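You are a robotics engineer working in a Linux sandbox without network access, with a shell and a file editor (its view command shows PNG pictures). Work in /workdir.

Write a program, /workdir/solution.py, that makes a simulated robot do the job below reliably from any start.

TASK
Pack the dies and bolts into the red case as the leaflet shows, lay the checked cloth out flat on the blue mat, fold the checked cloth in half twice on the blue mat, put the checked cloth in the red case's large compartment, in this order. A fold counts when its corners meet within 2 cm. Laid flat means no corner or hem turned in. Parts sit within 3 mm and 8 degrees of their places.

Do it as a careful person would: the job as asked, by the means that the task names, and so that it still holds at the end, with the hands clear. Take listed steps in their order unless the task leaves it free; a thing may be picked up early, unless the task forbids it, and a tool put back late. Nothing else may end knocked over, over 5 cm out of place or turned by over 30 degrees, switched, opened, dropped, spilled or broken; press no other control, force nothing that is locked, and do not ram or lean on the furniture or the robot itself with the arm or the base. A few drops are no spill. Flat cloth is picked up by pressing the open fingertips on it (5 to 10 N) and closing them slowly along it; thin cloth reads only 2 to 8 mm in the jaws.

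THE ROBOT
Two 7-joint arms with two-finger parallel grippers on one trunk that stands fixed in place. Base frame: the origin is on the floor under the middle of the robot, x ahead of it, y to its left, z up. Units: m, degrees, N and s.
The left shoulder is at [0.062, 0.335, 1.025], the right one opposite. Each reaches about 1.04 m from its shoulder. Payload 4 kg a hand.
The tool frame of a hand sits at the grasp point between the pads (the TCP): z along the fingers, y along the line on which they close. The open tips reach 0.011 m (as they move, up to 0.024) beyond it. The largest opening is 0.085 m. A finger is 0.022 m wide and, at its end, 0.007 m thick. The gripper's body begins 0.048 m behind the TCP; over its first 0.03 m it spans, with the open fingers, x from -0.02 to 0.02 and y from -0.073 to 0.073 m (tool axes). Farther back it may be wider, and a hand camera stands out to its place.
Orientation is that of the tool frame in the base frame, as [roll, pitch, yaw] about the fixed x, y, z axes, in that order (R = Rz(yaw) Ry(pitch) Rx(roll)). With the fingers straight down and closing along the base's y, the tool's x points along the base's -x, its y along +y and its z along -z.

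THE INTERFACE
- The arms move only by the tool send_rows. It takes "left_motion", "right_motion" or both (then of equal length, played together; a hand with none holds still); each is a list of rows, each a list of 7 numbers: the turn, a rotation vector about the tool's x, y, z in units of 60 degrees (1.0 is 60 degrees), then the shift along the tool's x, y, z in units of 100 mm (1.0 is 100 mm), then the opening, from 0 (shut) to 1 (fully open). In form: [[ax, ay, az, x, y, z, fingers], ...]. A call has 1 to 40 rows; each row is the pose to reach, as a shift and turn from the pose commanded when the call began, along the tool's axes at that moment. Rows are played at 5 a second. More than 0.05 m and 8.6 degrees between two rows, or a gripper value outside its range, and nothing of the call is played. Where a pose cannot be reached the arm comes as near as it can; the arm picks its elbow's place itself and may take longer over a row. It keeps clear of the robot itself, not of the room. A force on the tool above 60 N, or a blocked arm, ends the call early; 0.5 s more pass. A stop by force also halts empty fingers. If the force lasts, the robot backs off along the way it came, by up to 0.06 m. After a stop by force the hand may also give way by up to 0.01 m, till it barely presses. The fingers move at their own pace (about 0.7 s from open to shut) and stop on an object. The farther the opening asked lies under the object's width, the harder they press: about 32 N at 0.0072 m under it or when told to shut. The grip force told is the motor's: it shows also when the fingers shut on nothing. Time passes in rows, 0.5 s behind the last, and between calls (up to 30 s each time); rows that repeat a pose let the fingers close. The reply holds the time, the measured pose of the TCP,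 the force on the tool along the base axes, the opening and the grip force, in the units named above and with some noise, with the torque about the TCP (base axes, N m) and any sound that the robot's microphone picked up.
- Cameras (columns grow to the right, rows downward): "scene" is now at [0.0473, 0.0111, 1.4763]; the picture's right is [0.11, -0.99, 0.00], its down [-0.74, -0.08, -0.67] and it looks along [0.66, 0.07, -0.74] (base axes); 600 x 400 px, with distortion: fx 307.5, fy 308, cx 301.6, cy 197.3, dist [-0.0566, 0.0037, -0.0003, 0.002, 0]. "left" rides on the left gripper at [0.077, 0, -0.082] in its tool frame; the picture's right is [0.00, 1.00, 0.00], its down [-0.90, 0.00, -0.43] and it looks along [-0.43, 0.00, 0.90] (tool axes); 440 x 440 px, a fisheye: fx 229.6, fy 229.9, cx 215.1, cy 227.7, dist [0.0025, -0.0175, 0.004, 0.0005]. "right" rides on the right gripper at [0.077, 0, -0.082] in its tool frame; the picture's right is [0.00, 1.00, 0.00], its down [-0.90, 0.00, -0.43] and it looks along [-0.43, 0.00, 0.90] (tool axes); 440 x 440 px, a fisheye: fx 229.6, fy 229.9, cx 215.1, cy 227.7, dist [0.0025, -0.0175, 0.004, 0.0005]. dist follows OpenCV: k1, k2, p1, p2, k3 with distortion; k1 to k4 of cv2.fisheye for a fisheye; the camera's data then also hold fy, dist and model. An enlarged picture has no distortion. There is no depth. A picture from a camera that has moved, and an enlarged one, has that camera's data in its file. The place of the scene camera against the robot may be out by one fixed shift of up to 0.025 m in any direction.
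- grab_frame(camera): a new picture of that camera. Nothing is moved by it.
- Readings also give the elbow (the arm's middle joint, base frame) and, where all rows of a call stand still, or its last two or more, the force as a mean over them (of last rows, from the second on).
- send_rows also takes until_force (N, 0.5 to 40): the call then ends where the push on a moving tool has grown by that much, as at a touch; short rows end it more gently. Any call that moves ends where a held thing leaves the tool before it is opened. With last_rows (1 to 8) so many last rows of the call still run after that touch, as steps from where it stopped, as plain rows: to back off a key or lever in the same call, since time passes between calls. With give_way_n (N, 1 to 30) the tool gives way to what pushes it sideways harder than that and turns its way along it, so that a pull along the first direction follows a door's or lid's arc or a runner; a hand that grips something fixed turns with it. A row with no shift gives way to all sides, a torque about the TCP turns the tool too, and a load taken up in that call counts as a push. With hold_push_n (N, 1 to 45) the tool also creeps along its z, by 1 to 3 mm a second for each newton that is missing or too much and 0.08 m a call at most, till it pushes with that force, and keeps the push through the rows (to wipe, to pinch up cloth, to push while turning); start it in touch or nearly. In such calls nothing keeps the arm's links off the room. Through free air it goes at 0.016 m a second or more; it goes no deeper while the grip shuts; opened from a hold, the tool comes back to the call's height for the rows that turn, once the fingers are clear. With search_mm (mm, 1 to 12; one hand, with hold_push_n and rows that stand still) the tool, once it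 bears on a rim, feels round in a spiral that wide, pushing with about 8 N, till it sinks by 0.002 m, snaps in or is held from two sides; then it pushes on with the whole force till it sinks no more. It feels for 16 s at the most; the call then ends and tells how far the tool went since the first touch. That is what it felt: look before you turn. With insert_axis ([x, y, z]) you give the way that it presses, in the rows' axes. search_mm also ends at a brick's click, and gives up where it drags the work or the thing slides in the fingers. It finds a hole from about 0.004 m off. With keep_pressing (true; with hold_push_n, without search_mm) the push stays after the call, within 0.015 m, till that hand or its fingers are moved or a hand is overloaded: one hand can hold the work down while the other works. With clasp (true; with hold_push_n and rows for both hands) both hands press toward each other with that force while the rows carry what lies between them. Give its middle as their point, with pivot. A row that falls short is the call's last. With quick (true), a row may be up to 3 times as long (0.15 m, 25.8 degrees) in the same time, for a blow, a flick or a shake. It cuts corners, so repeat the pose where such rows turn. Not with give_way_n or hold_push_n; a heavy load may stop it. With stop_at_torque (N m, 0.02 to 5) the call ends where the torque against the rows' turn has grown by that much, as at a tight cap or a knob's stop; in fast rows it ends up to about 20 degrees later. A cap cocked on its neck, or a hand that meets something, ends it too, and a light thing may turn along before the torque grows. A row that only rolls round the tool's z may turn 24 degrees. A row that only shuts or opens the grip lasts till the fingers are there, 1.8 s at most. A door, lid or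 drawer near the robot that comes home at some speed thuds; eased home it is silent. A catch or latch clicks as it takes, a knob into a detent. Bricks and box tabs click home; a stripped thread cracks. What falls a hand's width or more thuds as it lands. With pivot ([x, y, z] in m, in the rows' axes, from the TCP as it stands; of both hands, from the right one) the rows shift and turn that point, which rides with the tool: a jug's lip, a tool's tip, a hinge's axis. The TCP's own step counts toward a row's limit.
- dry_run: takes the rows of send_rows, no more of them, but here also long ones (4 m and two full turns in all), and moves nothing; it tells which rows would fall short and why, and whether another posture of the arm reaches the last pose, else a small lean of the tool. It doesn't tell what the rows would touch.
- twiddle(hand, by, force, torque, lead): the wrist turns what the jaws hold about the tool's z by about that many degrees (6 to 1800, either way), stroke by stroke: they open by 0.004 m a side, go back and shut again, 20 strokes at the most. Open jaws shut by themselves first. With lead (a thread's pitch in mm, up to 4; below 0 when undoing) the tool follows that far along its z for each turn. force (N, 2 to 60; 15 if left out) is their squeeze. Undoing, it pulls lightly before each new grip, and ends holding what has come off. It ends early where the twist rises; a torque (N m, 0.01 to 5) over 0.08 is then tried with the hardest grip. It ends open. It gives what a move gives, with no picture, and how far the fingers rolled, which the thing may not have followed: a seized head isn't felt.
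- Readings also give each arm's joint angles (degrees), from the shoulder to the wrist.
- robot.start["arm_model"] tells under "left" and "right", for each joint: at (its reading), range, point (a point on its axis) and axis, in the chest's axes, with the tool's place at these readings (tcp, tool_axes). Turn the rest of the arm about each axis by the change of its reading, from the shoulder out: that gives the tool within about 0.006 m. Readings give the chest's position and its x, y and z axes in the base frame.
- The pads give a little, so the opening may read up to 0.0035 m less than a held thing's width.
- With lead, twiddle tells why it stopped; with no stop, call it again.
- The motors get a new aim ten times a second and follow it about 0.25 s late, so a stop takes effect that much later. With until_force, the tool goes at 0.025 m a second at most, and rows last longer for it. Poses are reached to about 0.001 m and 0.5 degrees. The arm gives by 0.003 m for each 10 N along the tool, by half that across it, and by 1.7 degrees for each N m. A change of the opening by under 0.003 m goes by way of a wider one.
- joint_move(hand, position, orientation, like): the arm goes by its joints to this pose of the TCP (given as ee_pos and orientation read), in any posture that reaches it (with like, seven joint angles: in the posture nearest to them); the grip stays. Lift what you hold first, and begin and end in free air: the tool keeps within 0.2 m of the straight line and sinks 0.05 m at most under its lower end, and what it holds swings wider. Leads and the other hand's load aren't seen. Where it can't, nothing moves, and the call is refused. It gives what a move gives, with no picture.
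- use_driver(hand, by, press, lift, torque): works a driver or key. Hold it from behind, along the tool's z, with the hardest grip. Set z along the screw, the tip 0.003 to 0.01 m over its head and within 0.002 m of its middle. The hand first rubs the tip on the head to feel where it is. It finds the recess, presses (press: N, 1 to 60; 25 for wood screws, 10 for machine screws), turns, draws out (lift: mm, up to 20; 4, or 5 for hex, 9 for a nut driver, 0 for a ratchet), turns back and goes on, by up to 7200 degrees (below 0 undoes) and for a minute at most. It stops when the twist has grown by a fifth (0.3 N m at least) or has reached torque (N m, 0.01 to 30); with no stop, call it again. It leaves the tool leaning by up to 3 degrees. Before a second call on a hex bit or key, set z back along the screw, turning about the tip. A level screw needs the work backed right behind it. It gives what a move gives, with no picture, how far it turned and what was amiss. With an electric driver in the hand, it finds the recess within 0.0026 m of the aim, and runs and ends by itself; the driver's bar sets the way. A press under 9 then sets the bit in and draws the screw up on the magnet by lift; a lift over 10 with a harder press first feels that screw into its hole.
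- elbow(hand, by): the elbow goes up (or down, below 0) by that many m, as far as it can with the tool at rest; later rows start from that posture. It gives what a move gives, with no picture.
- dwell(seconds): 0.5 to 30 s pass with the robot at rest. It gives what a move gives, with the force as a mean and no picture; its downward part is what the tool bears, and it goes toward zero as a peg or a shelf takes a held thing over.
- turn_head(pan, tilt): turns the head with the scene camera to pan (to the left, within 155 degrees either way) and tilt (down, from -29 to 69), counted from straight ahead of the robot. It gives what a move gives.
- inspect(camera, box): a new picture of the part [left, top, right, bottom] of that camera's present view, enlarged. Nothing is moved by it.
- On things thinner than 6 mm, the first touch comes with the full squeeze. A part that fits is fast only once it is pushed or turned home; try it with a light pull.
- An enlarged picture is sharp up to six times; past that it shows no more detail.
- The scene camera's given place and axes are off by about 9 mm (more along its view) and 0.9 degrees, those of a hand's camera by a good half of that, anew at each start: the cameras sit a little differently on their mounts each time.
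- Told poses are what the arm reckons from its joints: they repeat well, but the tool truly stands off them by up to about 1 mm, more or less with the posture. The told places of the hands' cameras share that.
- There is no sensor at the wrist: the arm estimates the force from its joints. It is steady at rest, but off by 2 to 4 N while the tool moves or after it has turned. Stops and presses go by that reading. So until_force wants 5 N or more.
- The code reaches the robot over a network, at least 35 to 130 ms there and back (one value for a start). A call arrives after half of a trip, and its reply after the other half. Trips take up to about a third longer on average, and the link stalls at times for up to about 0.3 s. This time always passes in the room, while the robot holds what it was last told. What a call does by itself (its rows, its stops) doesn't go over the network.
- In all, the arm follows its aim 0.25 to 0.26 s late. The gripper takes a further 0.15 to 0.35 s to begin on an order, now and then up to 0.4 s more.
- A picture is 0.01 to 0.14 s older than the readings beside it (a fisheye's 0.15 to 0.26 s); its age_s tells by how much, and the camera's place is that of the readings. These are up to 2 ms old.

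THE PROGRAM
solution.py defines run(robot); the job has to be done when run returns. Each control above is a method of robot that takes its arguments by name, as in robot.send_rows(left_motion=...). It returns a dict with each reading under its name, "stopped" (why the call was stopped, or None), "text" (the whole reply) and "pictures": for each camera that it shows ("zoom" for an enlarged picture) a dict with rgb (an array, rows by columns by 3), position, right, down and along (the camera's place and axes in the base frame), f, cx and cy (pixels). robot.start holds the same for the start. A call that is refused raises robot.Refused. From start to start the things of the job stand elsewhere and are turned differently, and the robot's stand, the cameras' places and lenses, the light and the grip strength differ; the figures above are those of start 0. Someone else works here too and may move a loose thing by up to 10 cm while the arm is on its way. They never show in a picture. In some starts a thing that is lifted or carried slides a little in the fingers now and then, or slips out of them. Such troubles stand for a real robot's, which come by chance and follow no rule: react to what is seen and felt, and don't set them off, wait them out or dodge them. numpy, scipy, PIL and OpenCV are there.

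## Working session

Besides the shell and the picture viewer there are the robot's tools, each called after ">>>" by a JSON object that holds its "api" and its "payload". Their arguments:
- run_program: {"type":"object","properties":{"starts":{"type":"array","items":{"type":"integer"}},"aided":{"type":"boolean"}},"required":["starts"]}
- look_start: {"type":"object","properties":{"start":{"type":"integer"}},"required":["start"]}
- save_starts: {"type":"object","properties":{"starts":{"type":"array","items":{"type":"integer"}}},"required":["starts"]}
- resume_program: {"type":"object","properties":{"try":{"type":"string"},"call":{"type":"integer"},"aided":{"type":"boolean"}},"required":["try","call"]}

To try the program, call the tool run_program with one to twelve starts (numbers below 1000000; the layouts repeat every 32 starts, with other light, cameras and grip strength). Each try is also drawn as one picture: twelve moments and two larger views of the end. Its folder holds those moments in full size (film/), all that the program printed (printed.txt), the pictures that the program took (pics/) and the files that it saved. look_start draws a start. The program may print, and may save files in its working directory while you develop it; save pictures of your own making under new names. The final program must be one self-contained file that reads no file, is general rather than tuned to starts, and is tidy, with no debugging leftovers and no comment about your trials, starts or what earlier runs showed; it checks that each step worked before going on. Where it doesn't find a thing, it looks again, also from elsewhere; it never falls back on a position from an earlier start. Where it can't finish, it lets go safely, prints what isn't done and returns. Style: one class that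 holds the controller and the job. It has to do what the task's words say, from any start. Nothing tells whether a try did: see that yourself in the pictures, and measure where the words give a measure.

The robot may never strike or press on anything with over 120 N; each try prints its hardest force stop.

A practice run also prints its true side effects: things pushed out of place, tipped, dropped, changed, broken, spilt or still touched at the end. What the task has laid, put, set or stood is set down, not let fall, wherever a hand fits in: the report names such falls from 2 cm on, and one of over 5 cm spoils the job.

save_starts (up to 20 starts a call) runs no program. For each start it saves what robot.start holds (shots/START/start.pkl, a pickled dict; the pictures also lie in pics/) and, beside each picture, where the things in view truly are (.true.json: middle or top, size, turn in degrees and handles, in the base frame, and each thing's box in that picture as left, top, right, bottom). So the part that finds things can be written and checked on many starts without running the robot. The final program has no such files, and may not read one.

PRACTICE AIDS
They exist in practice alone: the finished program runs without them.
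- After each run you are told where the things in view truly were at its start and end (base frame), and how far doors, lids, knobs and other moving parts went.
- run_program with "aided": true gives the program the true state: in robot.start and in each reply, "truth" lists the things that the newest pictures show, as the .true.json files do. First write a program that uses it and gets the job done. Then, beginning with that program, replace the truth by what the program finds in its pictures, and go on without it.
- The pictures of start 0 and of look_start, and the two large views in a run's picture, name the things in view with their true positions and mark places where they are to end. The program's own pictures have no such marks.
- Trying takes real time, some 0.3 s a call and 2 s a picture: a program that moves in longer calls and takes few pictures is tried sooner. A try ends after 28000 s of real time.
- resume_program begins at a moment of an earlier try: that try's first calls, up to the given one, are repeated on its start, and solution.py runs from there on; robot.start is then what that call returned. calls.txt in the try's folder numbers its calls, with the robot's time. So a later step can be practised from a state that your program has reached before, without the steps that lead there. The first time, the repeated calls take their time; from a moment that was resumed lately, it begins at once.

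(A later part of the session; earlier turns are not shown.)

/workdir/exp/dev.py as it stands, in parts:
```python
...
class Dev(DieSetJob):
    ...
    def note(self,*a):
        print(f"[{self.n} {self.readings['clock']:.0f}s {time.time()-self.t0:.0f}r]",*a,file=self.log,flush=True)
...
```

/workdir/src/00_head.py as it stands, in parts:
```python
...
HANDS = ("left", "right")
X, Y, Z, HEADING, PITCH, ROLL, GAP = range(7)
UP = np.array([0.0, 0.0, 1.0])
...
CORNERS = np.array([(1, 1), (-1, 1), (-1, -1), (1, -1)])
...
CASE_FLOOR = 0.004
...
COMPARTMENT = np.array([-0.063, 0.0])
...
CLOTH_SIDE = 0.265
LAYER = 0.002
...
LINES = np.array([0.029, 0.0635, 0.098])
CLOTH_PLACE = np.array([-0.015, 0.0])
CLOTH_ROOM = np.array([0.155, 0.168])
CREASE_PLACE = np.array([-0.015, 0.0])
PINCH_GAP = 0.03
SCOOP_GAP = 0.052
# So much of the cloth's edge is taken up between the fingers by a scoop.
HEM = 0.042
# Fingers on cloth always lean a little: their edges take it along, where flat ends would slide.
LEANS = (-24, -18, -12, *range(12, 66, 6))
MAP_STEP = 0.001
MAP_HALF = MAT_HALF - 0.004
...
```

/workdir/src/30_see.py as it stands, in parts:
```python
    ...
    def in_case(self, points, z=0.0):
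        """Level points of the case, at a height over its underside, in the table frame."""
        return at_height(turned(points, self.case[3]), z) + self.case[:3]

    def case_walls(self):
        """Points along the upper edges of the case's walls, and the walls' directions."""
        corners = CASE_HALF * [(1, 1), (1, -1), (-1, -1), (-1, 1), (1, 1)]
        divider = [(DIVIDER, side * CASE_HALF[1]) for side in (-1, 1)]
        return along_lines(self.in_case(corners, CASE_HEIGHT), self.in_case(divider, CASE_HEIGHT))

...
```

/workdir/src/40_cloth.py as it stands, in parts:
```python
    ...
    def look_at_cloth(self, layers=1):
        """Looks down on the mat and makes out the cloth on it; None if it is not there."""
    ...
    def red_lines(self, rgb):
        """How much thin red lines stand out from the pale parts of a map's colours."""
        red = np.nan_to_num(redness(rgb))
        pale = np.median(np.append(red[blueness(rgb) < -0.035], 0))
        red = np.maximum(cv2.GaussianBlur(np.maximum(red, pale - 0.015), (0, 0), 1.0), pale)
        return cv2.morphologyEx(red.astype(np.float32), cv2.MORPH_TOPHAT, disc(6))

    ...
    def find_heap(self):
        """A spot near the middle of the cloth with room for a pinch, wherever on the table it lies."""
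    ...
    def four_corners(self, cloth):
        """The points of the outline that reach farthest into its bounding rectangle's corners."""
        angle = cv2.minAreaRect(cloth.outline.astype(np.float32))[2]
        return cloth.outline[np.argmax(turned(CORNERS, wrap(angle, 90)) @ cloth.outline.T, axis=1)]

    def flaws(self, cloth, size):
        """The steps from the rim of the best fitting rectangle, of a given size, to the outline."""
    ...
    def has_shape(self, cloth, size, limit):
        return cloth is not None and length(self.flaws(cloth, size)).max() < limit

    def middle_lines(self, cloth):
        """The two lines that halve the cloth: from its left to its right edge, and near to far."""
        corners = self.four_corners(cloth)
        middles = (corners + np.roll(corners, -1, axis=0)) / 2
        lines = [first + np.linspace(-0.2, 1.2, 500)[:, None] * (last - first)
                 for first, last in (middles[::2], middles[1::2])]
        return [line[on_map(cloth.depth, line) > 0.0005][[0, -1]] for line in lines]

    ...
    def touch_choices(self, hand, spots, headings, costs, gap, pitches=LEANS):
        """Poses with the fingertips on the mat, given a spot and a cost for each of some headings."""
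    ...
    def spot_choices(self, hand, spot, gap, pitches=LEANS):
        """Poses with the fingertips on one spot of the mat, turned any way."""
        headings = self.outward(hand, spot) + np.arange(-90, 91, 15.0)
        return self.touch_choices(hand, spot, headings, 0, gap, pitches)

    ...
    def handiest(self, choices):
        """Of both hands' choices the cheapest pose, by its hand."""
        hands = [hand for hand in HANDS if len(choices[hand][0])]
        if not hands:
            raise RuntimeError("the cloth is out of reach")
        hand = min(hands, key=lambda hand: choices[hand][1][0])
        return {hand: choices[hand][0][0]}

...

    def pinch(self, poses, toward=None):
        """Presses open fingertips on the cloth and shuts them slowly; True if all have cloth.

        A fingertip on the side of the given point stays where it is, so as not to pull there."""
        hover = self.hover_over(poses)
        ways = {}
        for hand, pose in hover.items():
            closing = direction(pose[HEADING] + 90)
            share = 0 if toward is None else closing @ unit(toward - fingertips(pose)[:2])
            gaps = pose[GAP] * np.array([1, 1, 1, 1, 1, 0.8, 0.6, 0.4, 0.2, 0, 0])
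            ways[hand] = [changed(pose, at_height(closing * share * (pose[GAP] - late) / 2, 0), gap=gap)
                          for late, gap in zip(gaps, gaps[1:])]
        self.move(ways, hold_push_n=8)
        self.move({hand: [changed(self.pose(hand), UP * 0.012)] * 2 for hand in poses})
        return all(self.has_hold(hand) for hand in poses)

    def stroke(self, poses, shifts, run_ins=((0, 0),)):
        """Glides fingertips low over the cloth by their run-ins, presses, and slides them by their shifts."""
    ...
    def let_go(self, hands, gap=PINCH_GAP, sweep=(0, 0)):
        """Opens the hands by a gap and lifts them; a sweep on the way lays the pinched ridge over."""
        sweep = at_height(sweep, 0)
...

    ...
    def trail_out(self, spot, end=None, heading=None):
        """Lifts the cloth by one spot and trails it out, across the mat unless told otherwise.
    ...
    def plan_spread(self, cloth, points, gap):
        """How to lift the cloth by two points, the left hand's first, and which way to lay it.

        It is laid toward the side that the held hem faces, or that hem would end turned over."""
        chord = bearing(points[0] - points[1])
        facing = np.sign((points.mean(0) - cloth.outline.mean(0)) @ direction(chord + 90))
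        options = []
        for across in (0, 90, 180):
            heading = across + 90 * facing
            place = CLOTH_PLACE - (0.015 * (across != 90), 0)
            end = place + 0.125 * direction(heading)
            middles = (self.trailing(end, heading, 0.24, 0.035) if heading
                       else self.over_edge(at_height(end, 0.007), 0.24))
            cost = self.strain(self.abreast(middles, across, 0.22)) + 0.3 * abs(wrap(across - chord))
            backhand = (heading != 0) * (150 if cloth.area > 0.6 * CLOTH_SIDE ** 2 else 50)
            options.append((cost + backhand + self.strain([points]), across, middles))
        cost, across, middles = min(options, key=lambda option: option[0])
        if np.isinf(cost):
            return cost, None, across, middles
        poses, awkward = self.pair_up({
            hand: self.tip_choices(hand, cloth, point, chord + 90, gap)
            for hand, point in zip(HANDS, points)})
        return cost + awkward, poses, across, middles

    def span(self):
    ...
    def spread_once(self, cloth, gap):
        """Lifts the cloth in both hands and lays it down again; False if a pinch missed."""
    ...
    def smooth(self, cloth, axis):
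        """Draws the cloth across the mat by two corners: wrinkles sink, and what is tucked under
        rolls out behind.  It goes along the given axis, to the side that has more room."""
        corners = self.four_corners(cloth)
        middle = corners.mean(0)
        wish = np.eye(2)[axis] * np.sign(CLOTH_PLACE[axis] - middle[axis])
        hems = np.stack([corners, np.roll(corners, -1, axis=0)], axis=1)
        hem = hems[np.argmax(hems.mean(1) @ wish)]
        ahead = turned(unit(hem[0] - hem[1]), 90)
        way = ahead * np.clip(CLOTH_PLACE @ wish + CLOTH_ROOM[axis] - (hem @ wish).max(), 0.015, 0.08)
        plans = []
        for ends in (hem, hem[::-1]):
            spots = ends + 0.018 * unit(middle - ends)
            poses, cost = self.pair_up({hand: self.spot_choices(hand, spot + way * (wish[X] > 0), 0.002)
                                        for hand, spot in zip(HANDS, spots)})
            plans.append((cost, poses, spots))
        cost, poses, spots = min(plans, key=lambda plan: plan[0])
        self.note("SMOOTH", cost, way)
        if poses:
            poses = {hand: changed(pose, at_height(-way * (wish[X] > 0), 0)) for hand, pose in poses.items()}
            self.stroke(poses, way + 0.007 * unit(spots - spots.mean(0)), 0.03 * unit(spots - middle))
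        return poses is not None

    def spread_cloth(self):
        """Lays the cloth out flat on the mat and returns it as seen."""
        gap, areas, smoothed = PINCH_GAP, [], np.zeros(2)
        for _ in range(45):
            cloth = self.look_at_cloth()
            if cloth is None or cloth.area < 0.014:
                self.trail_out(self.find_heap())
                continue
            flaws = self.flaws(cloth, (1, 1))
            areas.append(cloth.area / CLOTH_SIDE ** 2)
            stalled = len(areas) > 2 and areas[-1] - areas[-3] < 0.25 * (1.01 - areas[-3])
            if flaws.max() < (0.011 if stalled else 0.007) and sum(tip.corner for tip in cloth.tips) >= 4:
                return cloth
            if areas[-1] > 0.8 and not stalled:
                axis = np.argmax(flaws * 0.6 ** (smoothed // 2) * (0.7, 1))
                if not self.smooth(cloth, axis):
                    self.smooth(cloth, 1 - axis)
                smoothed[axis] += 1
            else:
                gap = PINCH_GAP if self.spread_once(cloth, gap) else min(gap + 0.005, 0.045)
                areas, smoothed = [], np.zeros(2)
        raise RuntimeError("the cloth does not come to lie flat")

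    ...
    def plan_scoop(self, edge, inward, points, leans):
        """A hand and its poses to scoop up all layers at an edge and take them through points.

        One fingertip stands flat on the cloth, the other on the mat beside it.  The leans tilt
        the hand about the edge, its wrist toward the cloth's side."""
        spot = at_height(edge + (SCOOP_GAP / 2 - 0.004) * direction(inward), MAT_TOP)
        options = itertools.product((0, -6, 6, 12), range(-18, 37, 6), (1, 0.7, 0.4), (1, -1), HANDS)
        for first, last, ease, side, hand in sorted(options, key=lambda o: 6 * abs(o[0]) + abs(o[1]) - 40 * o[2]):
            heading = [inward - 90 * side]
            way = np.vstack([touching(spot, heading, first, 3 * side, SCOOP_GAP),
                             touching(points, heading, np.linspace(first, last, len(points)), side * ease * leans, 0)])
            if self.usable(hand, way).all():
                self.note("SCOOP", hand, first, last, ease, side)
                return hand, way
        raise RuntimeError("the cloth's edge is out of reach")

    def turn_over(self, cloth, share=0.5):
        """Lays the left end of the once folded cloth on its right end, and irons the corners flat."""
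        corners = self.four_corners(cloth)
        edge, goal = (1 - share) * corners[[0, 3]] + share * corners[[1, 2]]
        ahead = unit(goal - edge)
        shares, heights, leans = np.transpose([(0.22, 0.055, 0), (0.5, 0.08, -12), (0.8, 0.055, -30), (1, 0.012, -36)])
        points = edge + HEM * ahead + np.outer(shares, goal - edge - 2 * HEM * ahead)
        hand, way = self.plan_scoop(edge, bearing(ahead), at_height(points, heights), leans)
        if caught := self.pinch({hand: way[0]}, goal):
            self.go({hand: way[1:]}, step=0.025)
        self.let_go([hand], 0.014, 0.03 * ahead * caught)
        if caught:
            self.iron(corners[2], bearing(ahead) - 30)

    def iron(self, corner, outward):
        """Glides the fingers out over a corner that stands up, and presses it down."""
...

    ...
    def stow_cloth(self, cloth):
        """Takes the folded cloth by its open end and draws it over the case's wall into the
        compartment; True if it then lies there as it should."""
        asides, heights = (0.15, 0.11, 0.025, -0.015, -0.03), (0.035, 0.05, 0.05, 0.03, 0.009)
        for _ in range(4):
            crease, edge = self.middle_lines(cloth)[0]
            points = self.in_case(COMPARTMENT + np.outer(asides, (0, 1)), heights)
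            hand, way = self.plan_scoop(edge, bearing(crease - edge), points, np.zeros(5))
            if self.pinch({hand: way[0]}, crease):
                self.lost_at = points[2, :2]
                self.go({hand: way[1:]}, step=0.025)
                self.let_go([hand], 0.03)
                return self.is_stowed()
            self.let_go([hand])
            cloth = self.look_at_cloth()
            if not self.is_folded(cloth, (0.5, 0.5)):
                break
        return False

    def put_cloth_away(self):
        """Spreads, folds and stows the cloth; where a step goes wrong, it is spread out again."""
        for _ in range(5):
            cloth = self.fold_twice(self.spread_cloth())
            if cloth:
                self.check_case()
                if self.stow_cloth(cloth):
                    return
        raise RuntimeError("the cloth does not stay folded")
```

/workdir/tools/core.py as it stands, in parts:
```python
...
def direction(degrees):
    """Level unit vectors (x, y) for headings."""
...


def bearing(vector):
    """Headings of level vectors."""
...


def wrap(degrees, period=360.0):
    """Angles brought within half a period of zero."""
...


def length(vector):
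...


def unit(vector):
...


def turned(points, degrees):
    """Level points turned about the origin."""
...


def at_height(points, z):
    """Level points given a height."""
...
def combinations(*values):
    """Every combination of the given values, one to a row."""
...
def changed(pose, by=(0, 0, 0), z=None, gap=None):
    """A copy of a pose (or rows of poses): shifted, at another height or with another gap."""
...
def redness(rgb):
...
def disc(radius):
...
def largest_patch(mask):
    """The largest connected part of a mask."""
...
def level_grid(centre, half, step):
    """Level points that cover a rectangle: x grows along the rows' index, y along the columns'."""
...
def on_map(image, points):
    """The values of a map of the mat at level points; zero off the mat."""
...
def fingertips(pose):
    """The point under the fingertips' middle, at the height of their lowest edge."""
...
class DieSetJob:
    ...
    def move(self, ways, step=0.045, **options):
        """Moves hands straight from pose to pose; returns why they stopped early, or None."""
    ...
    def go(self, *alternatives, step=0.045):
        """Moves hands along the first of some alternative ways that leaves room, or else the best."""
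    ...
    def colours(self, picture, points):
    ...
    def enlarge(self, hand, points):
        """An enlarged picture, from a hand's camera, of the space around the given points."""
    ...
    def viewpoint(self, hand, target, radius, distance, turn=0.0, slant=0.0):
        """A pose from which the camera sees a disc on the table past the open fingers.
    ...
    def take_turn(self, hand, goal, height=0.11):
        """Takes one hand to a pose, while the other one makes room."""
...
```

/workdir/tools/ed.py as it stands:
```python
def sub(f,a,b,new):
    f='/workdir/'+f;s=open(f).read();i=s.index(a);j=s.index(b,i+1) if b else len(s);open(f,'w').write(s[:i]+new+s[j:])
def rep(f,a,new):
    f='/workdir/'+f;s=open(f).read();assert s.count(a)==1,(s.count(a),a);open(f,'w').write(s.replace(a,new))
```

View /workdir/view/a.png

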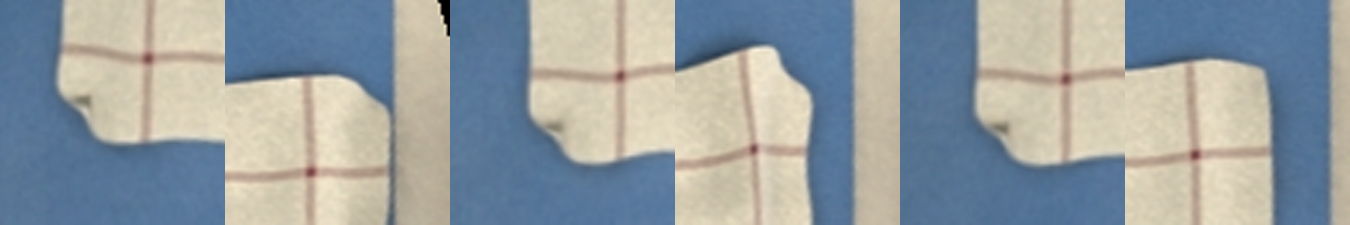

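```bash
cd /workdir/tools && python3 - <<'E'
from ed import *
f='src/40_cloth.py'
rep(f,'def pinch(self, poses, toward=None):','def pinch(self, poses, toward=None, push=8):')
rep(f,'self.move(ways, hold_push_n=8)','self.move(ways, hold_push_n=push)')
rep(f,'''        return cost + awkward, poses, across, middles
''','''        if poses and length(fingertips(poses["left"]) - fingertips(poses["right"])) < 0.07:
            cost = np.inf
        return cost + awkward, poses, across, middles
''')
rep(f,'''        way = ahead * np.clip(CLOTH_PLACE @ wish + CLOTH_ROOM[axis] - (hem @ wish).max(), 0.015, 0.08)
''','''        way = ahead * np.clip(CLOTH_PLACE @ wish + CLOTH_ROOM[axis] - (hem @ wish).max(), 0.015, 0.08)
        way[1 - axis] = np.clip((CLOTH_PLACE - middle)[1 - axis], *way[1 - axis] + length(way) * np.array([-0.3, 0.3]))
''')
sub(f,'    def spread_cloth','    # -----','''    def iron(self, corner, outward, layers):
        """Glides the fingers out over a corner that stands up, and presses it down."""
        spot, headings = corner - 0.012 * direction(outward), outward + np.arange(0, 360, 45)
        poses = self.handiest({hand: self.touch_choices(hand, spot, headings, 0, 0.006, range(-12, 55, 6))
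                               for hand in HANDS})
        self.stroke({hand: changed(pose, UP * LAYER * (layers - 1)) for hand, pose in poses.items()},
                    [0.001 * direction(outward)], [0.045 * direction(outward)])

    def spread_cloth(self):
        """Lays the cloth out flat on the mat and returns it as seen.

        A curl at a corner's very tip is put up with once it has outlasted several smoothings."""
        gap, areas, smoothed, nearly = PINCH_GAP, [], np.zeros(2), 0
        for _ in range(50):
            cloth = self.look_at_cloth()
            if cloth is None or cloth.area < 0.014:
                self.trail_out(self.find_heap())
                continue
            areas.append(cloth.area / CLOTH_SIDE ** 2)
            nearly += areas[-1] > 0.93
            blunt = [corner for corner in self.four_corners(cloth)
                     if not any(tip.corner and length(tip.point - corner) < 0.015 for tip in cloth.tips)]
            if (areas[-1] > 0.945 and (not blunt or nearly > 6)
                    and self.has_shape(cloth, (1, 1), min(0.0115 + 0.0004 * nearly, 0.02))):
                return cloth
            stalled = len(areas) > 2 and areas[-1] - areas[-3] < 0.3 * (0.94 - areas[-3])
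            if areas[-1] < 0.8 or stalled or len(areas) > 6:
                gap = PINCH_GAP if self.spread_once(cloth, gap) else min(gap + 0.005, 0.045)
                areas, smoothed = [], np.zeros(2)
            elif blunt and areas[-1] > 0.93 and len(areas) % 3 == 0:
                for corner in blunt:
                    outward = bearing(corner - cloth.outline.mean(0))
                    self.iron(corner + 0.01 * direction(outward), outward, 1)
            else:
                axis = np.argmax(length(self.flaws(cloth, (1, 1)).T) * 0.6 ** (smoothed // 2) * (0.7, 1))
                if not self.smooth(cloth, axis):
                    self.smooth(cloth, 1 - axis)
                smoothed[axis] += 1

''')
sub(f,'    def turn_over','    def put_cloth_away','''    def turn_over(self, cloth):
        """Lays the left end of the once folded cloth on its right end."""
        corners = self.four_corners(cloth)
        edge, goal = 0.42 * corners[[0, 3]] + 0.58 * corners[[1, 2]]
        ahead = unit(goal - edge)
        shares, heights, leans = np.transpose([(0.22, 0.055, 0), (0.5, 0.08, -12),
                                               (0.8, 0.055, -30), (1, 0.012, -36)])
        points = edge + HEM * ahead + np.outer(shares, goal - edge - 2 * HEM * ahead - (0.002, 0))
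        hand, way = self.plan_scoop(edge, bearing(ahead), at_height(points, heights), leans)
        if caught := self.pinch({hand: way[0]}, goal, SCOOP_PUSH):
            self.go({hand: way[1:]}, step=0.025)
        self.let_go([hand], 0.014, 0.03 * ahead * caught)
        if caught:
            self.iron(corners[2], bearing(ahead) - 35, 4)

    def top_corner(self, lines, near):
        """Where a map of the red lines puts the folded cloth's uppermost corner, near right;
        None if their pattern is broken."""
        lines = np.minimum(lines, np.percentile(lines[lines > 0.3 * lines.max()], 30))
        lines = cv2.GaussianBlur(lines, (0, 0), 1.5)
        model = combinations(LINES, np.linspace(0.014, 0.104, 30))
        model = np.vstack([model, model[:, ::-1]])
        places = level_grid(near, 0.022, 0.001).reshape(-1, 1, 2)
        models = np.array([turned(model, angle) for angle in range(-16, 17, 2)])[:, None] + places
        scores = on_map(lines, models).mean(-1)
        best = np.unravel_index(np.argmax(scores), scores.shape)
        shown = on_map(lines, models[best] + level_grid((0, 0), 0.003, 0.0015).reshape(-1, 1, 2)).max(0)
        stretches = shown.reshape(-1, 10).mean(1) / np.median(shown)
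        self.note("TOP", ((places[best[1], 0] - near) * 1000).round(), np.sort(stretches)[:4].round(2))
        return places[best[1], 0] if (stretches < 0.5).sum() < 2 else None

    def square_up(self, cloth, corner):
        """Slides the upper half until its corners lie on the lower half's; returns the cloth as
        seen, or None where they do not come to meet."""
        for tries_left in (2, 1, 0):
            top = self.top_corner(cloth.lines, corner) if self.has_shape(cloth, (0.5, 0.5), 0.025) else None
            if top is None:
                break
            off = corner[Y] + 0.003 - top[Y]
            if abs(off) < 0.006 or not tries_left:
                meet = max(length(top - corner), length(self.four_corners(cloth)[2] - corner)) < 0.014
                return cloth if meet and self.has_shape(cloth, (0.5, 0.5), 0.018) else None
            spot = corner + (0.06, 0.066 - 0.025 * -np.sign(off))
            poses = self.handiest({hand: self.spot_choices(hand, spot, 0.002) for hand in HANDS})
            self.stroke({hand: changed(pose, UP * 3 * LAYER) for hand, pose in poses.items()}, [(0, off)])
            cloth = self.look_at_cloth(4)
        return None

    def fold_once(self, cloth, fold, layers):
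        """Makes a fold, again while the fingers miss the cloth, and returns the cloth as seen."""
        for _ in range(3):
            fold(cloth)
            before, cloth = cloth, self.look_at_cloth(layers)
            if cloth is None or cloth.area < 0.94 * before.area:
                break
        return cloth

    def fold_twice(self, cloth):
        """Folds the flat cloth in half twice; returns it as seen, or None where a fold went wrong."""
        cloth = self.fold_once(cloth, self.fold_by_crease, 2)
        if not self.has_shape(cloth, (0.5, 1), 0.016):
            return None
        return self.square_up(self.fold_once(cloth, self.turn_over, 4), self.four_corners(cloth)[2])

    def is_stowed(self):
        """Whether the cloth lies folded in the compartment, with the walls bare all round."""
        middle, hand = self.in_case(COMPARTMENT)[:2], self.packer
        self.take_turn(hand, self.viewpoint(hand, middle, 0.13, 0.3, -self.outward(hand, middle)))
        picture = self.enlarge(hand, at_height(level_grid(middle, 0.13, 0.01), 0.01))
        ground = level_grid((0, 0), MAP_HALF, MAP_STEP)
        rgb = self.colours(picture, self.in_case(COMPARTMENT + ground, CASE_FLOOR + 3 * LAYER))
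        covered = largest_patch((redness(rgb) < 0.15) & (np.abs(ground) < 0.087).all(-1))
        covered = ndimage.binary_fill_holes(covered)
        walls = self.case_walls()[0][:, None] + at_height(level_grid((0, 0), 0.003, 0.001).reshape(-1, 2), 0)
        hidden = (redness(self.colours(picture, walls)) < 0.15).all(1).sum() * 0.002
        self.note("STOWED", covered.sum() * MAP_STEP ** 2 / CLOTH_SIDE ** 2, hidden)
        if hidden > 0.01 or not 0.2 < covered.sum() * (MAP_STEP / CLOTH_SIDE) ** 2 < 0.29:
            return False
        corner = ground[covered][np.argmax(ground[covered] @ CORNERS[2])]
        top = self.top_corner(self.red_lines(rgb) * ndimage.binary_erosion(covered, disc(3)), corner)
        return top is not None and length(top - corner) < 0.02

    def stow_cloth(self, cloth):
        """Takes the folded cloth by its open end and draws it over the case's wall into the
        compartment; True if it then lies there as it should."""
        asides, heights = (0.15, 0.11, 0.025, -0.015, -0.034), (0.035, 0.05, 0.05, 0.03, 0.009)
        points = self.in_case(COMPARTMENT + np.outer(asides, (0, 1)), heights)
        for _ in range(4):
            crease, edge = self.middle_lines(cloth)[0]
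            hand, way = self.plan_scoop(edge, bearing(crease - edge), points, np.zeros(5))
            if self.pinch({hand: way[0]}, crease, SCOOP_PUSH):
                way[:, HEADING] += wrap(self.case[3] - way[0, HEADING], 90)
                self.lost_at = points[2, :2]
                self.go({hand: way[1:]}, step=0.025)
                self.let_go([hand], 0.03)
                return self.is_stowed()
            self.let_go([hand])
            cloth = self.look_at_cloth(4)
            if not self.has_shape(cloth, (0.5, 0.5), 0.018):
                break
        return False

''')
rep(f,"spot = corner + (0.06, 0.066 - 0.025 * -np.sign(off))","spot = corner + (0.06, 0.066 + 0.025 * np.sign(off))")
rep(f,"first, 3 * side, SCOOP_GAP","first, SCOOP_TILT * side, SCOOP_GAP")
rep(f,"        for _ in range(5):\n            cloth = self.fold_twice","        for _ in range(8):\n            cloth = self.fold_twice")
rep('src/00_head.py','SCOOP_GAP = 0.052\n','SCOOP_GAP = 0.052\nSCOOP_PUSH = 14\nSCOOP_TILT = 2.5\n')
rep('src/00_head.py','[0.155, 0.168]','[0.15, 0.16]')
rep('src/90_run.py','for _ in range(4):','for _ in range(7):')
E
cd ..; cat src/30_see.py
```

```text
    # ------------------------------------------------------------------ seeing the case and the parts

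    def look_twice(self, spot, half, turn=0):
        """Two pictures of a stretch of the table, from above and at a slant, by the nearer hand."""
        hand, pictures = self.nearest_hand(spot), []
        area = at_height(level_grid(spot, half, 0.01), 0.02)
        for slant in (5, 35):
            self.take_turn(hand, self.viewpoint(hand, spot, 0.17, 0.32, turn, slant))
            pictures.append(self.enlarge(hand, area))
        return pictures

    def in_case(self, points, z=0.0):
        """Level points of the case, at a height over its underside, in the table frame."""
        return at_height(turned(points, self.case[3]), z) + self.case[:3]

    def case_walls(self):
        """Points along the upper edges of the case's walls, and the walls' directions."""
        corners = CASE_HALF * [(1, 1), (1, -1), (-1, -1), (-1, 1), (1, 1)]
        divider = [(DIVIDER, side * CASE_HALF[1]) for side in (-1, 1)]
        return along_lines(self.in_case(corners, CASE_HEIGHT), self.in_case(divider, CASE_HEIGHT))

    def mouths(self, seats):
        """Points round the mouths of some of the case's holes, and the rims' directions."""
        rims = [(seat, direction(np.arange(0, 360, 7.5)) * radius) for seat in seats
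                for radius in (seat.radius, BUSH_RADIUS)[:1 + (seat.shape == BOLT)]]
        return (np.vstack([self.in_case(seat.place + rim, seat.height) for seat, rim in rims]),
                np.vstack([at_height(turned(unit(rim), self.case[3] + 90) * 0.002, 0) for _, rim in rims]))

    def fit_case(self, pictures, seats, freedoms, blur):
        """Shifts the case's known place till the mouths of some holes fit; returns their support."""
        pivot = self.in_case(np.mean([seat.place for seat in seats], axis=0))
        shift, turn, support = self.match(pictures, [self.mouths(seats)] * len(pictures), pivot, freedoms, blur)
        self.case = np.append(pivot + shift + turn.apply(self.case[:3] - pivot),
                              self.case[3] + turn.as_rotvec(degrees=True)[2])
        return support

    def red_patch(self, pictures):
        """The rough place and heading of the case, from the red in some pictures; None if unseen."""
        step = 0.003
        ground = level_grid((0, 0), (MAT_HALF[0] + 0.08, 0.7), step)
        red = np.any([redness(self.colours(p, at_height(ground, 0.015))) > 0.15 for p in pictures], axis=0)
        patch = largest_patch(cv2.morphologyEx(red.astype(np.uint8), cv2.MORPH_CLOSE, disc(2)))
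        if patch.sum() * step ** 2 < 0.008:
            return None
        centre, sides, angle = cv2.minAreaRect(ground[patch].astype(np.float32))
        to_pockets = bearing(centre - ground[patch].mean(0))
        return np.array([*centre, 0, to_pockets + wrap(angle + 90 * np.argmax(sides) - to_pockets, 180)])

    def find_case(self):
        """Finds the case in the head's view, then exactly with a hand's camera."""
        guess = self.red_patch([self.photograph("scene")]) if self.case is None else self.case
        for spot in [guess] * (guess is not None) + [np.array([0, y]) for y in (-0.35, 0, -0.2, 0.25)]:
            hand = self.nearest_hand(spot)
            self.take_turn(hand, self.viewpoint(hand, spot[:2], 0.22, 0.36))
            self.case = self.red_patch([self.photograph(hand)])
            if self.case is None:
                continue
            pockets = self.in_case(np.mean([seat.place for seat in SEATS], axis=0))[:2]
            pictures = self.look_twice(pockets, 0.11)
            for reach, blur in ((0.016, 4), (0.005, 2), (0.002, 1.2)):
                freedoms = twists(np.diag([reach, reach, 0.002]), [UP * reach * 400])
                support = self.fit_case(pictures, SEATS, freedoms, blur)
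            self.note("CASE", self.case, support)
            if support > 0.3:
                self.packer = self.nearest_hand(pockets)
                return pictures
        raise RuntimeError("the red case is not to be seen")

    def floor_at(self, points):
        """The height of what a part would rest on at level points."""
        inside = turned(points - self.case[:2], -self.case[3])
        floor = np.where(inside[..., X] > DIVIDER, SEATS[0].height, CASE_FLOOR)
        return self.case[Z] + np.where((np.abs(inside) < CASE_HALF).all(-1), floor,
                                       MAT_TOP * (np.abs(points) < MAT_HALF).all(-1))

    def steel_at(self, pictures, points):
        """Which points look like steel in every picture that shows them, and in two at the least."""
        shown = np.array([self.in_sight(picture, points) for picture in pictures])
        steel = np.array([is_steel(self.colours(picture, points)) for picture in pictures])
        inside = np.abs(points[..., Y] - np.clip(points[..., Y], *np.add(self.table_ends, (0.01, -0.01))))
        return (steel | ~shown).all(0) & (shown.sum(0) >= 2) & (inside == 0)

    def refine(self, pictures, seen, freedoms, blur=1.2, stiffness=0.0):
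        """A sighting moved, within some freedoms, to where it fits the pictures best."""
        shape, base, axis, _ = seen
        contours = [contour_of(shape, base, axis, self.camera_pose(picture)[0]) for picture in pictures]
        pivot = base + axis * (shape.height - 0.005)
        shift, turn, support = self.match(pictures, contours, pivot, freedoms, blur, stiffness)
        return Sighting(shape, pivot + shift + turn.apply(base - pivot), turn.apply(axis), support)

    def sightings_of(self, pictures, ground, shape, axis):
        """The likeliest places, among level points, for a part that rests with its axis so."""
        lift = shape.drums[0][0] * length(axis[:2]) + shape.height * (axis[Z] < -0.5)
        bases = at_height(ground, self.floor_at(ground) + lift)
        bases = bases[self.steel_at(pictures, bases + axis * (shape.height - 0.003))]
        tiles = np.floor(bases[:, :2] / 0.04) @ (1, 100)
        found = []
        for tile in np.unique(tiles):
            near = bases[tiles == tile]
            base = near[len(near) // 2]
            around = base + axis * (shape.height - 0.003) + at_height(level_grid((0, 0), 0.03, 0.03), 0)
            shares = np.array([self.in_sight(picture, around).mean() for picture in pictures])
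            views = [p for p, share in zip(pictures, shares) if share >= np.sort(shares)[-2]]
            contours = [contour_of(shape, base, axis, self.camera_pose(p)[0]) for p in views]
            support = np.mean([self.support(p, points[::2] + near[:, None] - base, tangents[::2], 1.3)
                               for p, (points, tangents) in zip(views, contours)], axis=0)
            found.append((views, Sighting(shape, near[support.argmax()], axis, support.max())))
        found.sort(key=lambda entry: -entry[1].support)
        return [self.refine(views, seen, twists(np.eye(3) * 0.003), 0.9) for views, seen in found[:5]]

    def resting_axes(self, shape):
        """The directions that a part's axis can have once it has toppled."""
        rise = (shape.drums[-1][0] - shape.drums[0][0]) / (0.6 * shape.height)
        return [-UP, *unit(at_height(direction(np.arange(0, 360, 15.0)), rise))]

    def is_genuine(self, pictures, seen):
        """Tells a standing spigot die from a bush, by the light spot in its middle."""
        if "spigot" not in seen.shape.name or seen.axis[Z] < 0.9:
            return True
        top = seen.base + seen.axis * seen.shape.height
        rings = top + np.multiply.outer((0.002, 0.006), at_height(direction(np.arange(0, 360, 30)), 0))
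        middle, around = np.mean([self.colours(picture, rings).mean((1, 2)) for picture in pictures
                                  if self.in_sight(picture, rings).all()] or [(0, 0)], axis=0)
        return middle > around

    def waiting_seats(self, shape=None):
        return [seat for seat in SEATS if seat not in self.packed and shape in (None, seat.shape)]

    def is_seated(self, seat, pictures):
        """Whether the pictures show a part right down in its place.  An empty pocket shows red."""
        mouth = self.in_case(level_grid(seat.place, 0.6 * seat.radius, 0.001), seat.height)
        if np.mean([redness(self.colours(picture, mouth)) > 0.15 for picture in pictures]) > 0.4:
            return False
        seen = Sighting(seat.shape, self.in_case(seat.place, CASE_FLOOR), UP, 0)
        freedoms = twists(np.diag([0.0012, 0.0012, 0.002]))
        support = min(self.refine([picture], seen, freedoms).support for picture in pictures)
        self.note("SEATED", seat.shape.name, np.zeros(3), round(support, 2))
        return support > 0.3

    def check_case(self):
        """Finds the case anew, and which parts sit in it."""
        pictures = self.find_case()
        self.packed = [seat for seat in SEATS if self.is_seated(seat, pictures)]
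        self.case[Z] = 0

    def merit(self, seen):
        """How far a sighting is to be trusted.  A small shape fits by chance more easily, and so
        does a toppled one among the edges of the case."""
        let_down = sum(other.shape == seen.shape and length(other.base - seen.base) < 0.015
                       for other in self.mirages)
        doubtful = seen.axis[Z] < 0.9 and self.floor_at(seen.base[:2]) > MAT_TOP
        return seen.support + 12 * (seen.shape.radius - BOLT.radius) - 0.1 * (let_down + doubtful)

    def add_parts(self, pictures, ground, kinds, least=0.33):
        """Adds missing parts of some kinds (shape, axis), as seen on a stretch of ground, to the
        loose ones: the best sightings that do not rule each other out."""
        def middle(seen):
            return (seen.base + seen.axis * seen.shape.height / 2)[:2]

        def missing(shape):
            return sum(seen.shape == shape for seen in self.loose) < len(self.waiting_seats(shape))

        found = [seen for shape, axis in kinds if missing(shape)
                 for seen in self.sightings_of(pictures, ground, shape, axis)]
        for seen in sorted(found, key=self.merit, reverse=True):
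            free = all(length(middle(seen) - middle(other)) > 0.9 * (seen.shape.radius + other.shape.radius)
                       for other in self.loose + self.packed_parts())
            likely = min(seen.support, self.merit(seen)) > least and self.is_genuine(pictures, seen)
            if likely and free and missing(seen.shape):
                self.loose.append(seen)

    def packed_parts(self):
        return [Sighting(seat.shape, self.in_case(seat.place, CASE_FLOOR), UP, 1) for seat in self.packed]

    def survey(self, spots, wanted=None, least=0.33):
        """Looks over the table round some spots for the parts, and for what else lies in the way.

        A wanted shape that is not seen standing is also looked for toppled."""
        half = np.array([0.17, 0.15])
        turn = self.chance.uniform(-40, 40) if self.setbacks else 0
        pictures = [picture for spot in spots for picture in self.look_twice(spot, half, turn)]
        ground = np.vstack([level_grid(np.round(spot, 2), half, 0.002).reshape(-1, 2) for spot in spots])
        ground = np.unique(ground.round(3), axis=0)
        self.add_parts(pictures, ground, [(shape, UP) for shape in SHAPES])
        if wanted and all(seen.shape != wanted for seen in self.loose):
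            self.add_parts(pictures, ground, [(wanted, axis) for axis in self.resting_axes(wanted)], least)
        self.note("SURVEY", *[f"{s.shape.name} {s.base.round(3)} {s.axis.round(1) if s.axis[Z] < .9 else ''} {s.support:.2f};" for s in self.loose])
        return pictures, ground

    def map_table(self):
        """Finds the parts, the heap of cloth, and whatever else of steel stands among them."""
        self.loose = []
        pictures, ground = self.survey(SEARCH_SPOTS[:3])
        steel = ground[self.steel_at(pictures, at_height(ground, 0.018))][::3]
        for seen in self.loose:
            steel = steel[length(steel - seen.base[:2]) > seen.shape.radius + 0.012]
        self.fixtures = steel
        self.heap = np.vstack([self.heap_in(picture) for picture in pictures[::2]])

    def find_part(self, shape):
        """A loose part of this shape, the nearest to the case; looked for where it is not known."""
        spots = [self.lost_at, *SEARCH_SPOTS, *self.in_case([(0.05, 0), (-0.07, -0.1)])[:, :2]]
        for least, spot in [*itertools.product((0.33, 0.24), spots), (None, None)]:
            known = [seen for seen in self.loose if seen.shape == shape]
            if known:
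                return min(known, key=lambda seen: length(seen.base[:2] - self.case[:2]))
            if least:
                self.survey([spot], shape, least)
        raise RuntimeError(f"the {shape.name} is not to be found")
```

```bash
cd /workdir; cat src/35_pack.py
```

```text
    # ------------------------------------------------------------------ packing the parts

    def obstacles(self):
        """What stands on the table, as rows (x, y, radius, height) of upright cylinders."""
        rows = [(*point[:2], shape.radius, point[Z] + shape.radius * length(axis[:2]))
                for shape, base, axis, _ in self.loose + self.packed_parts()
                for point in np.linspace(base, base + axis * shape.height, 3)]
        rows += [(*point[:2], 0.002, point[Z]) for point in self.case_walls()[0][::3]]
        rows += [(*self.in_case(seat.place)[:2], BUSH_RADIUS, self.case[Z] + seat.height)
                 for seat in self.waiting_seats(BOLT)]
        rows += [(*point, 0.002, 0.025) for point in self.fixtures]
        rows += [(*point, 0.012, 0.02) for point in self.heap]
        return np.array(rows)

    def clearance(self, balls, radii):
        """The room that each of some sets of balls leaves to the things on the table, up to 5 cm."""
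        things, level = self.obstacles(), balls[..., :2].reshape(-1, 2)
        things = things[length(things[:, :2] - things[:, :2].clip(level.min(0), level.max(0))) < 0.07]
        aside = np.maximum(length(balls[..., None, :2] - things[:, :2]) - things[:, 2], 0)
        above = np.maximum(balls[..., None, Z] - things[:, 3], 0)
        return (np.hypot(aside, above) - np.asarray(radii)[:, None]).min((-1, -2), initial=0.05)

    def gripping(self, seen, headings, pitches):
        """Rows of poses with the open fingers round a part, clear of the end that goes into the case."""
        shape, base, axis, _ = seen
        ahead = direction(headings) * 0.0075 * np.clip(np.divide(pitches, 20), -1, 1)[..., None]
        ahead = ahead * np.cos(np.radians(pitches))[..., None]
        if axis[Z] > 0.7:
            point = base + axis * (0.031 if shape == BOLT else 0.010)
        else:
            point = base + axis * (0.039 if shape == BOLT else shape.height * 0.6)
            point[Z] = max(point[Z] - 0.009, self.floor_at(point[:2]) + 0.001)
        return touching(point + at_height(ahead, 0), headings, pitches, 0, 2 * shape.radius + 0.016)

    def placing(self, hold, points, headings, pitches, gap=0.0):
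        """Rows of poses that bring a held part's lower end to points."""
        poses = np.column_stack(np.broadcast_arrays(0, 0, 0, headings, pitches, 0, gap)).astype(float)
        poses[:, :3] = points - (tool_axes(poses) @ hold[..., None])[..., 0]
        return poses

    def awkwardness(self, hand, poses, room, steepest):
        """A cost for rows of poses at a part; infinite where the arm cannot take them.

        After setbacks chance has a say, so that the same try is not made over and over."""
        cramped = np.maximum(1 - self.clearance(self.hand_balls(poses), HAND_BALLS[:, -1]) / room, 0)
        wound = np.abs(wrap(poses[:, HEADING] - self.outward(hand, poses)))
        costs = 0.5 * np.abs(poses[:, PITCH] - 24) + 0.1 * wound + 80 * cramped ** 2
        costs += self.chance.uniform(0, min(10 * self.setbacks, 40), len(poses))
        usable = self.usable(hand, poses, 0.008) & self.usable(hand, changed(poses, UP * 0.06), 0.008)
        return np.where(usable & (poses[:, PITCH] > -43) & (poses[:, PITCH] < steepest), costs, np.inf)

    def plan_move(self, hand, seen, base, axis, steepest):
        """The cost of taking a part to a place, the grip for it, and the hand's heading and pitch there.

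        A part is stood up or laid down by changing the hand's pitch on the way."""
        options = [(np.inf, None, None)]
        pitches, around = np.arange(-42, 66, 6.0), np.arange(-150, 151, 15.0)
        for first, last in itertools.product(*({1, -1} if abs(a[Z]) < 0.95 else {0} for a in (seen.axis, axis))):
            tables, tilts = [], []
            for side, (point, along) in zip((first, last), (seen[1:3], (base, axis))):
                headings = [bearing(side * along)] if side else self.outward(hand, point) + around
                tables.append(combinations(headings, pitches).T)
                tilts.append(side * np.degrees(np.arccos(along[Z])) if side else 180 * (along[Z] < 0))
            tilting = wrap(tilts[0] - tilts[1])
            if abs(tilting) > 110:
                continue
            grips = self.gripping(seen, *tables[0])
            holds = ((seen.base - grips[:, :3])[:, None] @ tool_axes(grips))[:len(pitches), 0]
            holds = np.tile(holds, (tables[1].shape[1] // len(pitches), 1))
            ends = self.placing(holds, base, tables[1][0], tables[1][1] + tilting, 2 * seen.shape.radius + 0.005)
            costs = [self.awkwardness(hand, *wishes).reshape(-1, len(pitches))
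                     for wishes in ((grips, 0.012, 67), (ends, 0.005, steepest))]
            pitch = np.argmin(costs[0].min(0) + costs[1].min(0))
            grip, end = (cost[:, pitch].argmin() * len(pitches) + pitch for cost in costs)
            options.append((costs[0].flat[grip] + costs[1].flat[end], grips[grip], ends[end]))
        return min(options, key=lambda option: option[0])

    def free_spot(self):
        """A clear spot on the mat, near the robot, where a part can change hands."""
        wished = 0.09 * unit(sum(self.shoulder(hand)[:2] * length(self.shoulder(hand)) ** 4 for hand in HANDS))
        spots = at_height(level_grid((0, 0), MAT_HALF - 0.05, 0.01).reshape(-1, 2), 0)
        room = self.clearance(spots[:, None], [0.015])
        return spots[np.argmax(room - 0.1 * length(spots[:, :2] - wished + (0, 0.03)))] + UP * MAT_TOP

    def choose_move(self, seen, seat):
        """The hand, its grip, its last pose and the place for a part's next move toward its seat.

        Where the packing hand cannot take it straight there, it is first stood or laid on the mat.
        The answer is empty where no hand gets at the part."""
        spot = self.free_spot()
        hands = sorted(HANDS, key=lambda hand: hand != self.nearest_hand(seen.base))
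        options = [(0, self.packer, self.in_case(seat.place, CASE_FLOOR), UP)] if seen.axis[Z] > 0.7 else []
        options += [(50, hand, spot, UP) for hand in hands]
        if seen.axis[Z] < 0.7:
            lying = unit(at_height(direction([150, 210]), self.resting_axes(seen.shape)[1][Z]))
            options += [(200, hand, spot + UP * seen.shape.drums[0][0], axis) for hand in hands for axis in lying]
        best = (np.inf,)
        for extra, hand, base, axis in options:
            if extra < best[0]:
                cost, grip, end = self.plan_move(hand, seen, base, axis, 67 if extra else 31)
                best = min(best, (cost + extra, hand, grip, end, base, extra == 0), key=lambda plan: plan[0])
        self.note("MOVE" if best[1:] else "TROUBLE no plan", seen.shape.name, np.round(best[0]), *best[1:])
        return best[1:]

    def close_up(self, hand, *points):
        return self.enlarge(hand, np.array(points)[:, None] + 0.035 * combinations((-1, 1), (-1, 1), (0, 1)))

    def holds(self, hand, shape):
        return any(abs(self.width(hand) - 2 * radius + 0.0007) < 0.0022 for radius, _, _ in shape.drums)

    def identify(self, picture, seen):
        """What a close picture shows near an earlier sighting: that part, another one, or None."""
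        def refined(guess):
            turns = [UP * 15] if abs(guess.axis[Z]) < 0.95 else []
            guess = self.refine([picture], guess, twists(np.eye(3)[:2] * 0.012, turns), 3)
            return self.refine([picture], guess, twists(np.eye(3)[:2] * 0.003, turns))

        found = [refined(seen)]
        if found[0].support < 0.48 or seen.axis[Z] < -0.9:
            base = at_height(seen.base, self.floor_at(seen.base[:2]))
            found += [refined(Sighting(shape, base, UP, 0)) for shape in SHAPES if self.waiting_seats(shape)]
        best = max(found, key=lambda guess: guess.support)
        self.note("CLOSE", best.shape.name, best.base, best.axis, [round(float(f.support), 2) for f in found])
        return best if best.support > 0.38 else None

    def pick_up(self, hand, seen, grip):
        """Looks closely at a part and takes it; returns it as held (in the tool frame), or None."""
        self.take_turn(hand, changed(grip, UP * (0.03 if seen.shape == BOLT else 0.05), gap=0.06), 0.1)
        found = self.identify(self.close_up(hand, seen.base), seen)
        if found is None or found.shape != seen.shape or found.axis @ seen.axis < 0.7:
            self.mirages.append(seen)
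            self.correct(seen, found)
            return None
        grip = self.gripping(found, *grip[HEADING:ROLL, None])[0]
        self.move({hand: [changed(grip, z=self.pose(hand)[Z])] * 2 + [changed(grip, UP * 0.022)]}, 0.02)
        if not self.move({hand: [grip]}, 0.005, until_force=12):
            self.move({hand: [changed(grip, gap=gap) for gap in (2 * found.shape.radius, 0)]})
            if self.holds(hand, found.shape):
                pose = self.pose(hand)
                return found._replace(base=(found.base - pose[:3]) @ tool_axes(pose) * (1, 0, 1),
                                      axis=unit(found.axis @ tool_axes(pose) * (1, 0, 1)))
        self.release(hand)
        return None

    def correct(self, seen, found):
        """Notes what was found in a sighting's stead; two like parts will have been mixed up."""
        if found is not None:
            twins = [index for index, other in enumerate(self.loose) if other.shape == found.shape]
            if len(twins) >= len(self.waiting_seats(found.shape)):
                index = min(twins, key=lambda index: self.loose[index].support)
                self.loose[index] = self.loose[index]._replace(shape=seen.shape)
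            self.loose.append(found._replace(support=1))

    def release(self, hand):
        """Opens the fingers a little and draws them straight up."""
        pose = changed(self.pose(hand), gap=min(self.width(hand) + 0.006, OPEN))
        self.move({hand: [pose] * 3 + [changed(pose, UP * 0.045)]}, 0.015)

    def bring(self, hand, held, goal):
        """Carries a part to above a pose, only just over whatever lies between."""
        now = self.pose(hand)
        goal = self.unwound(hand, goal, now)
        way = np.linspace(now, goal, int(length(goal[:2] - now[:2]) / 0.03) + 3)
        ends = way[:, None, :3] + (tool_axes(way) @ np.transpose([held.base, held.base + held.axis * 0.02])).mT
        lifts = np.arange(0.034, 0.075, 0.004)[:, None] - ends[:, :, Z].min(1)
        radius = held.shape.radius + 0.012
        room = self.clearance(self.hand_balls(way) + UP * lifts[..., None, None], HAND_BALLS[:, -1])
        rim = ends[:, :1] + at_height(direction(np.arange(0, 360, 30)) * radius, 0)
        room = np.minimum(room - 0.004, self.clearance(np.concatenate([rim, ends], 1) + UP * lifts[..., None, None], [0]))
        clear = np.vstack([room[:-1] > 0.004, np.ones(len(way), bool)])
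        way[:, Z] += lifts[ndimage.maximum_filter1d(clear.argmax(0), 3), np.arange(len(way))]
        self.move({hand: [way[0]]}, 0.015)
        self.go({hand: [*way[1:], way[-1]]}, step=0.035)

    def lower(self, hand, held, base, end, depth):
        """Lowers a held part the last bit to a place; returns the height at which the hand should end."""
        over, down = (self.placing(held.base, base + UP * z, *end[HEADING:ROLL])[0] for z in (depth, -0.007))
        self.move({hand: [changed(over, z=max(over[Z], self.pose(hand)[Z])), over]}, 0.015)
        self.move({hand: [over, over, down]}, 0.0016, until_force=6)
        self.note("LOWER", (self.pose(hand) - changed(down, UP * 0.007))[:3].round(4))
        return down[Z] + 0.007

    def feel_in(self, hand):
        """Lets a part that bears on a hole's rim feel its way in."""
        pose = self.pose(hand)
        self.move({hand: [pose] * 2}, hold_push_n=6, search_mm=3, insert_axis=(-UP @ tool_axes(pose)).tolist())
        self.note("FELT", (self.pose(hand) - pose)[:3].round(4))

    def check_hold(self, hand, held):
        """How a part sits in the fingers by now."""
        pose = self.pose(hand)
        axes = tool_axes(pose)
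        seen = held._replace(base=pose[:3] + axes @ held.base, axis=axes @ held.axis)
        picture = self.close_up(hand, seen.base - UP * 0.005, seen.base + UP * 0.01)
        for reach, turn, blur in ((0.008, 20, 3), (0.002, 5, 1.2)):
            freedoms = twists(axes.T * [[reach], [0.001], [reach]], [axes[:, 1] * turn])
            seen = self.refine([picture], seen, freedoms, blur, 0.04)
        now = seen._replace(base=(seen.base - pose[:3]) @ axes, axis=seen.axis @ axes)
        self.note("HOLD", (now.base - held.base).round(4), np.degrees(np.cross(held.axis, now.axis)).round(1), round(now.support, 2))
        return now

    def insert(self, hand, held, seat, end):
        """Puts the held part into its seat, aiming by pictures of both; True once it is down.

        The part is looked at over the plain compartment, and the seat from close behind it."""
        depth = seat.height - CASE_FLOOR
        back = at_height(direction(end[HEADING]) * -(held.shape.radius + seat.radius + 0.016), 0)
        for _ in range(3):
            plain = self.in_case((DIVIDER - 0.03, seat.place[Y] / 2), 0.03)
            self.bring(hand, held, self.placing(held.base, plain, *end[HEADING:ROLL])[0])
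            if not self.holds(hand, held.shape):
                break
            held = self.check_hold(hand, held)
            end[PITCH] = np.degrees(np.arctan2(held.axis[X], -held.axis[Z]))
            self.bring(hand, held, self.placing(held.base, self.in_case(seat.place, 0.03) + back, *end[HEADING:ROLL])[0])
            picture = self.close_up(hand, self.in_case(seat.place, 0.01))
            for reach, blur in ((0.006, 2.5), (0.001, 1.2)):
                support = self.fit_case([picture], [seat], twists(np.eye(3)[:2] * reach), blur)
            self.note("SEAT", self.case, round(support, 2))
            if support < 0.3 or not self.holds(hand, held.shape):
                break
            home = self.lower(hand, held, self.in_case(seat.place, CASE_FLOOR), end, depth + 0.004)
            if 0.005 < self.pose(hand)[Z] - home < depth + 0.004:
                self.feel_in(hand)
            if self.pose(hand)[Z] - home < 0.005:
                if self.is_seated(seat, [self.close_up(hand, self.in_case(seat.place))]):
                    return True
        return False

    def set_down(self, hand, held, base, end):
        """Sets a held part down on the mat."""
        if self.holds(hand, held.shape):
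            self.bring(hand, held, self.placing(held.base, base, *end[HEADING:ROLL])[0])
        if self.holds(hand, held.shape):
            self.lower(hand, held, base, end, 0.012)
            self.loose.append(held._replace(base=base, axis=tool_axes(end) @ held.axis))
        self.release(hand)

    def move_on(self, seen, seat):
        """Takes a part one move toward its seat."""
        self.loose = [other for other in self.loose if other is not seen]
        if seen.axis[Z] > 0.7 and seen.base[Z] < self.floor_at(seen.base[:2]) + 0.003:
            seen = seen._replace(base=at_height(seen.base, self.floor_at(seen.base[:2])))
        self.lost_at = seen.base[:2]
        if not (plan := self.choose_move(seen, seat)):
            self.mirages.append(seen)
            return
        hand, grip, end, base, final = plan
        held = self.pick_up(hand, seen, grip)
        if held is None:
            return
        self.lost_at = base[:2]
        if not final:
            self.set_down(hand, held, base, end)
            return
        if self.insert(hand, held, seat, end):
            self.release(hand)
            self.packed.append(seat)
            self.setbacks = -1
        else:
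            spot = self.free_spot()
            end[HEADING] = self.outward(hand, spot)
            self.set_down(hand, held, spot, end)
        if seat not in self.packed or not self.waiting_seats():
            self.check_case()

    def uncover(self):
        """Where the cloth hides or crowds a die, it is drawn aside along the mat's far edge."""
        free = [seen for seen in self.loose if seen.shape != BOLT
                and (length(self.heap - seen.base[:2]) > seen.shape.radius + 0.008).all()]
        if len(free) < len(self.waiting_seats()) - len(self.waiting_seats(BOLT)):
            spot = self.find_heap()
            if spot[Y] > MAT_HALF[Y] / 2:
                self.trail_out(spot, np.array([0.11, -0.1]), -90)
            self.map_table()

    def pack_parts(self):
        """Packs the parts in the leaflet's order."""
        self.setbacks = min(self.setbacks, 1)
        self.check_case()
        self.map_table()
        self.uncover()
        while self.waiting_seats():
            seat = self.waiting_seats()[0]
            self.move_on(self.find_part(seat.shape), seat)
            self.setbacks += 1
            if self.setbacks > 10:
                raise RuntimeError(f"the {seat.shape.name} does not go into its place")
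```

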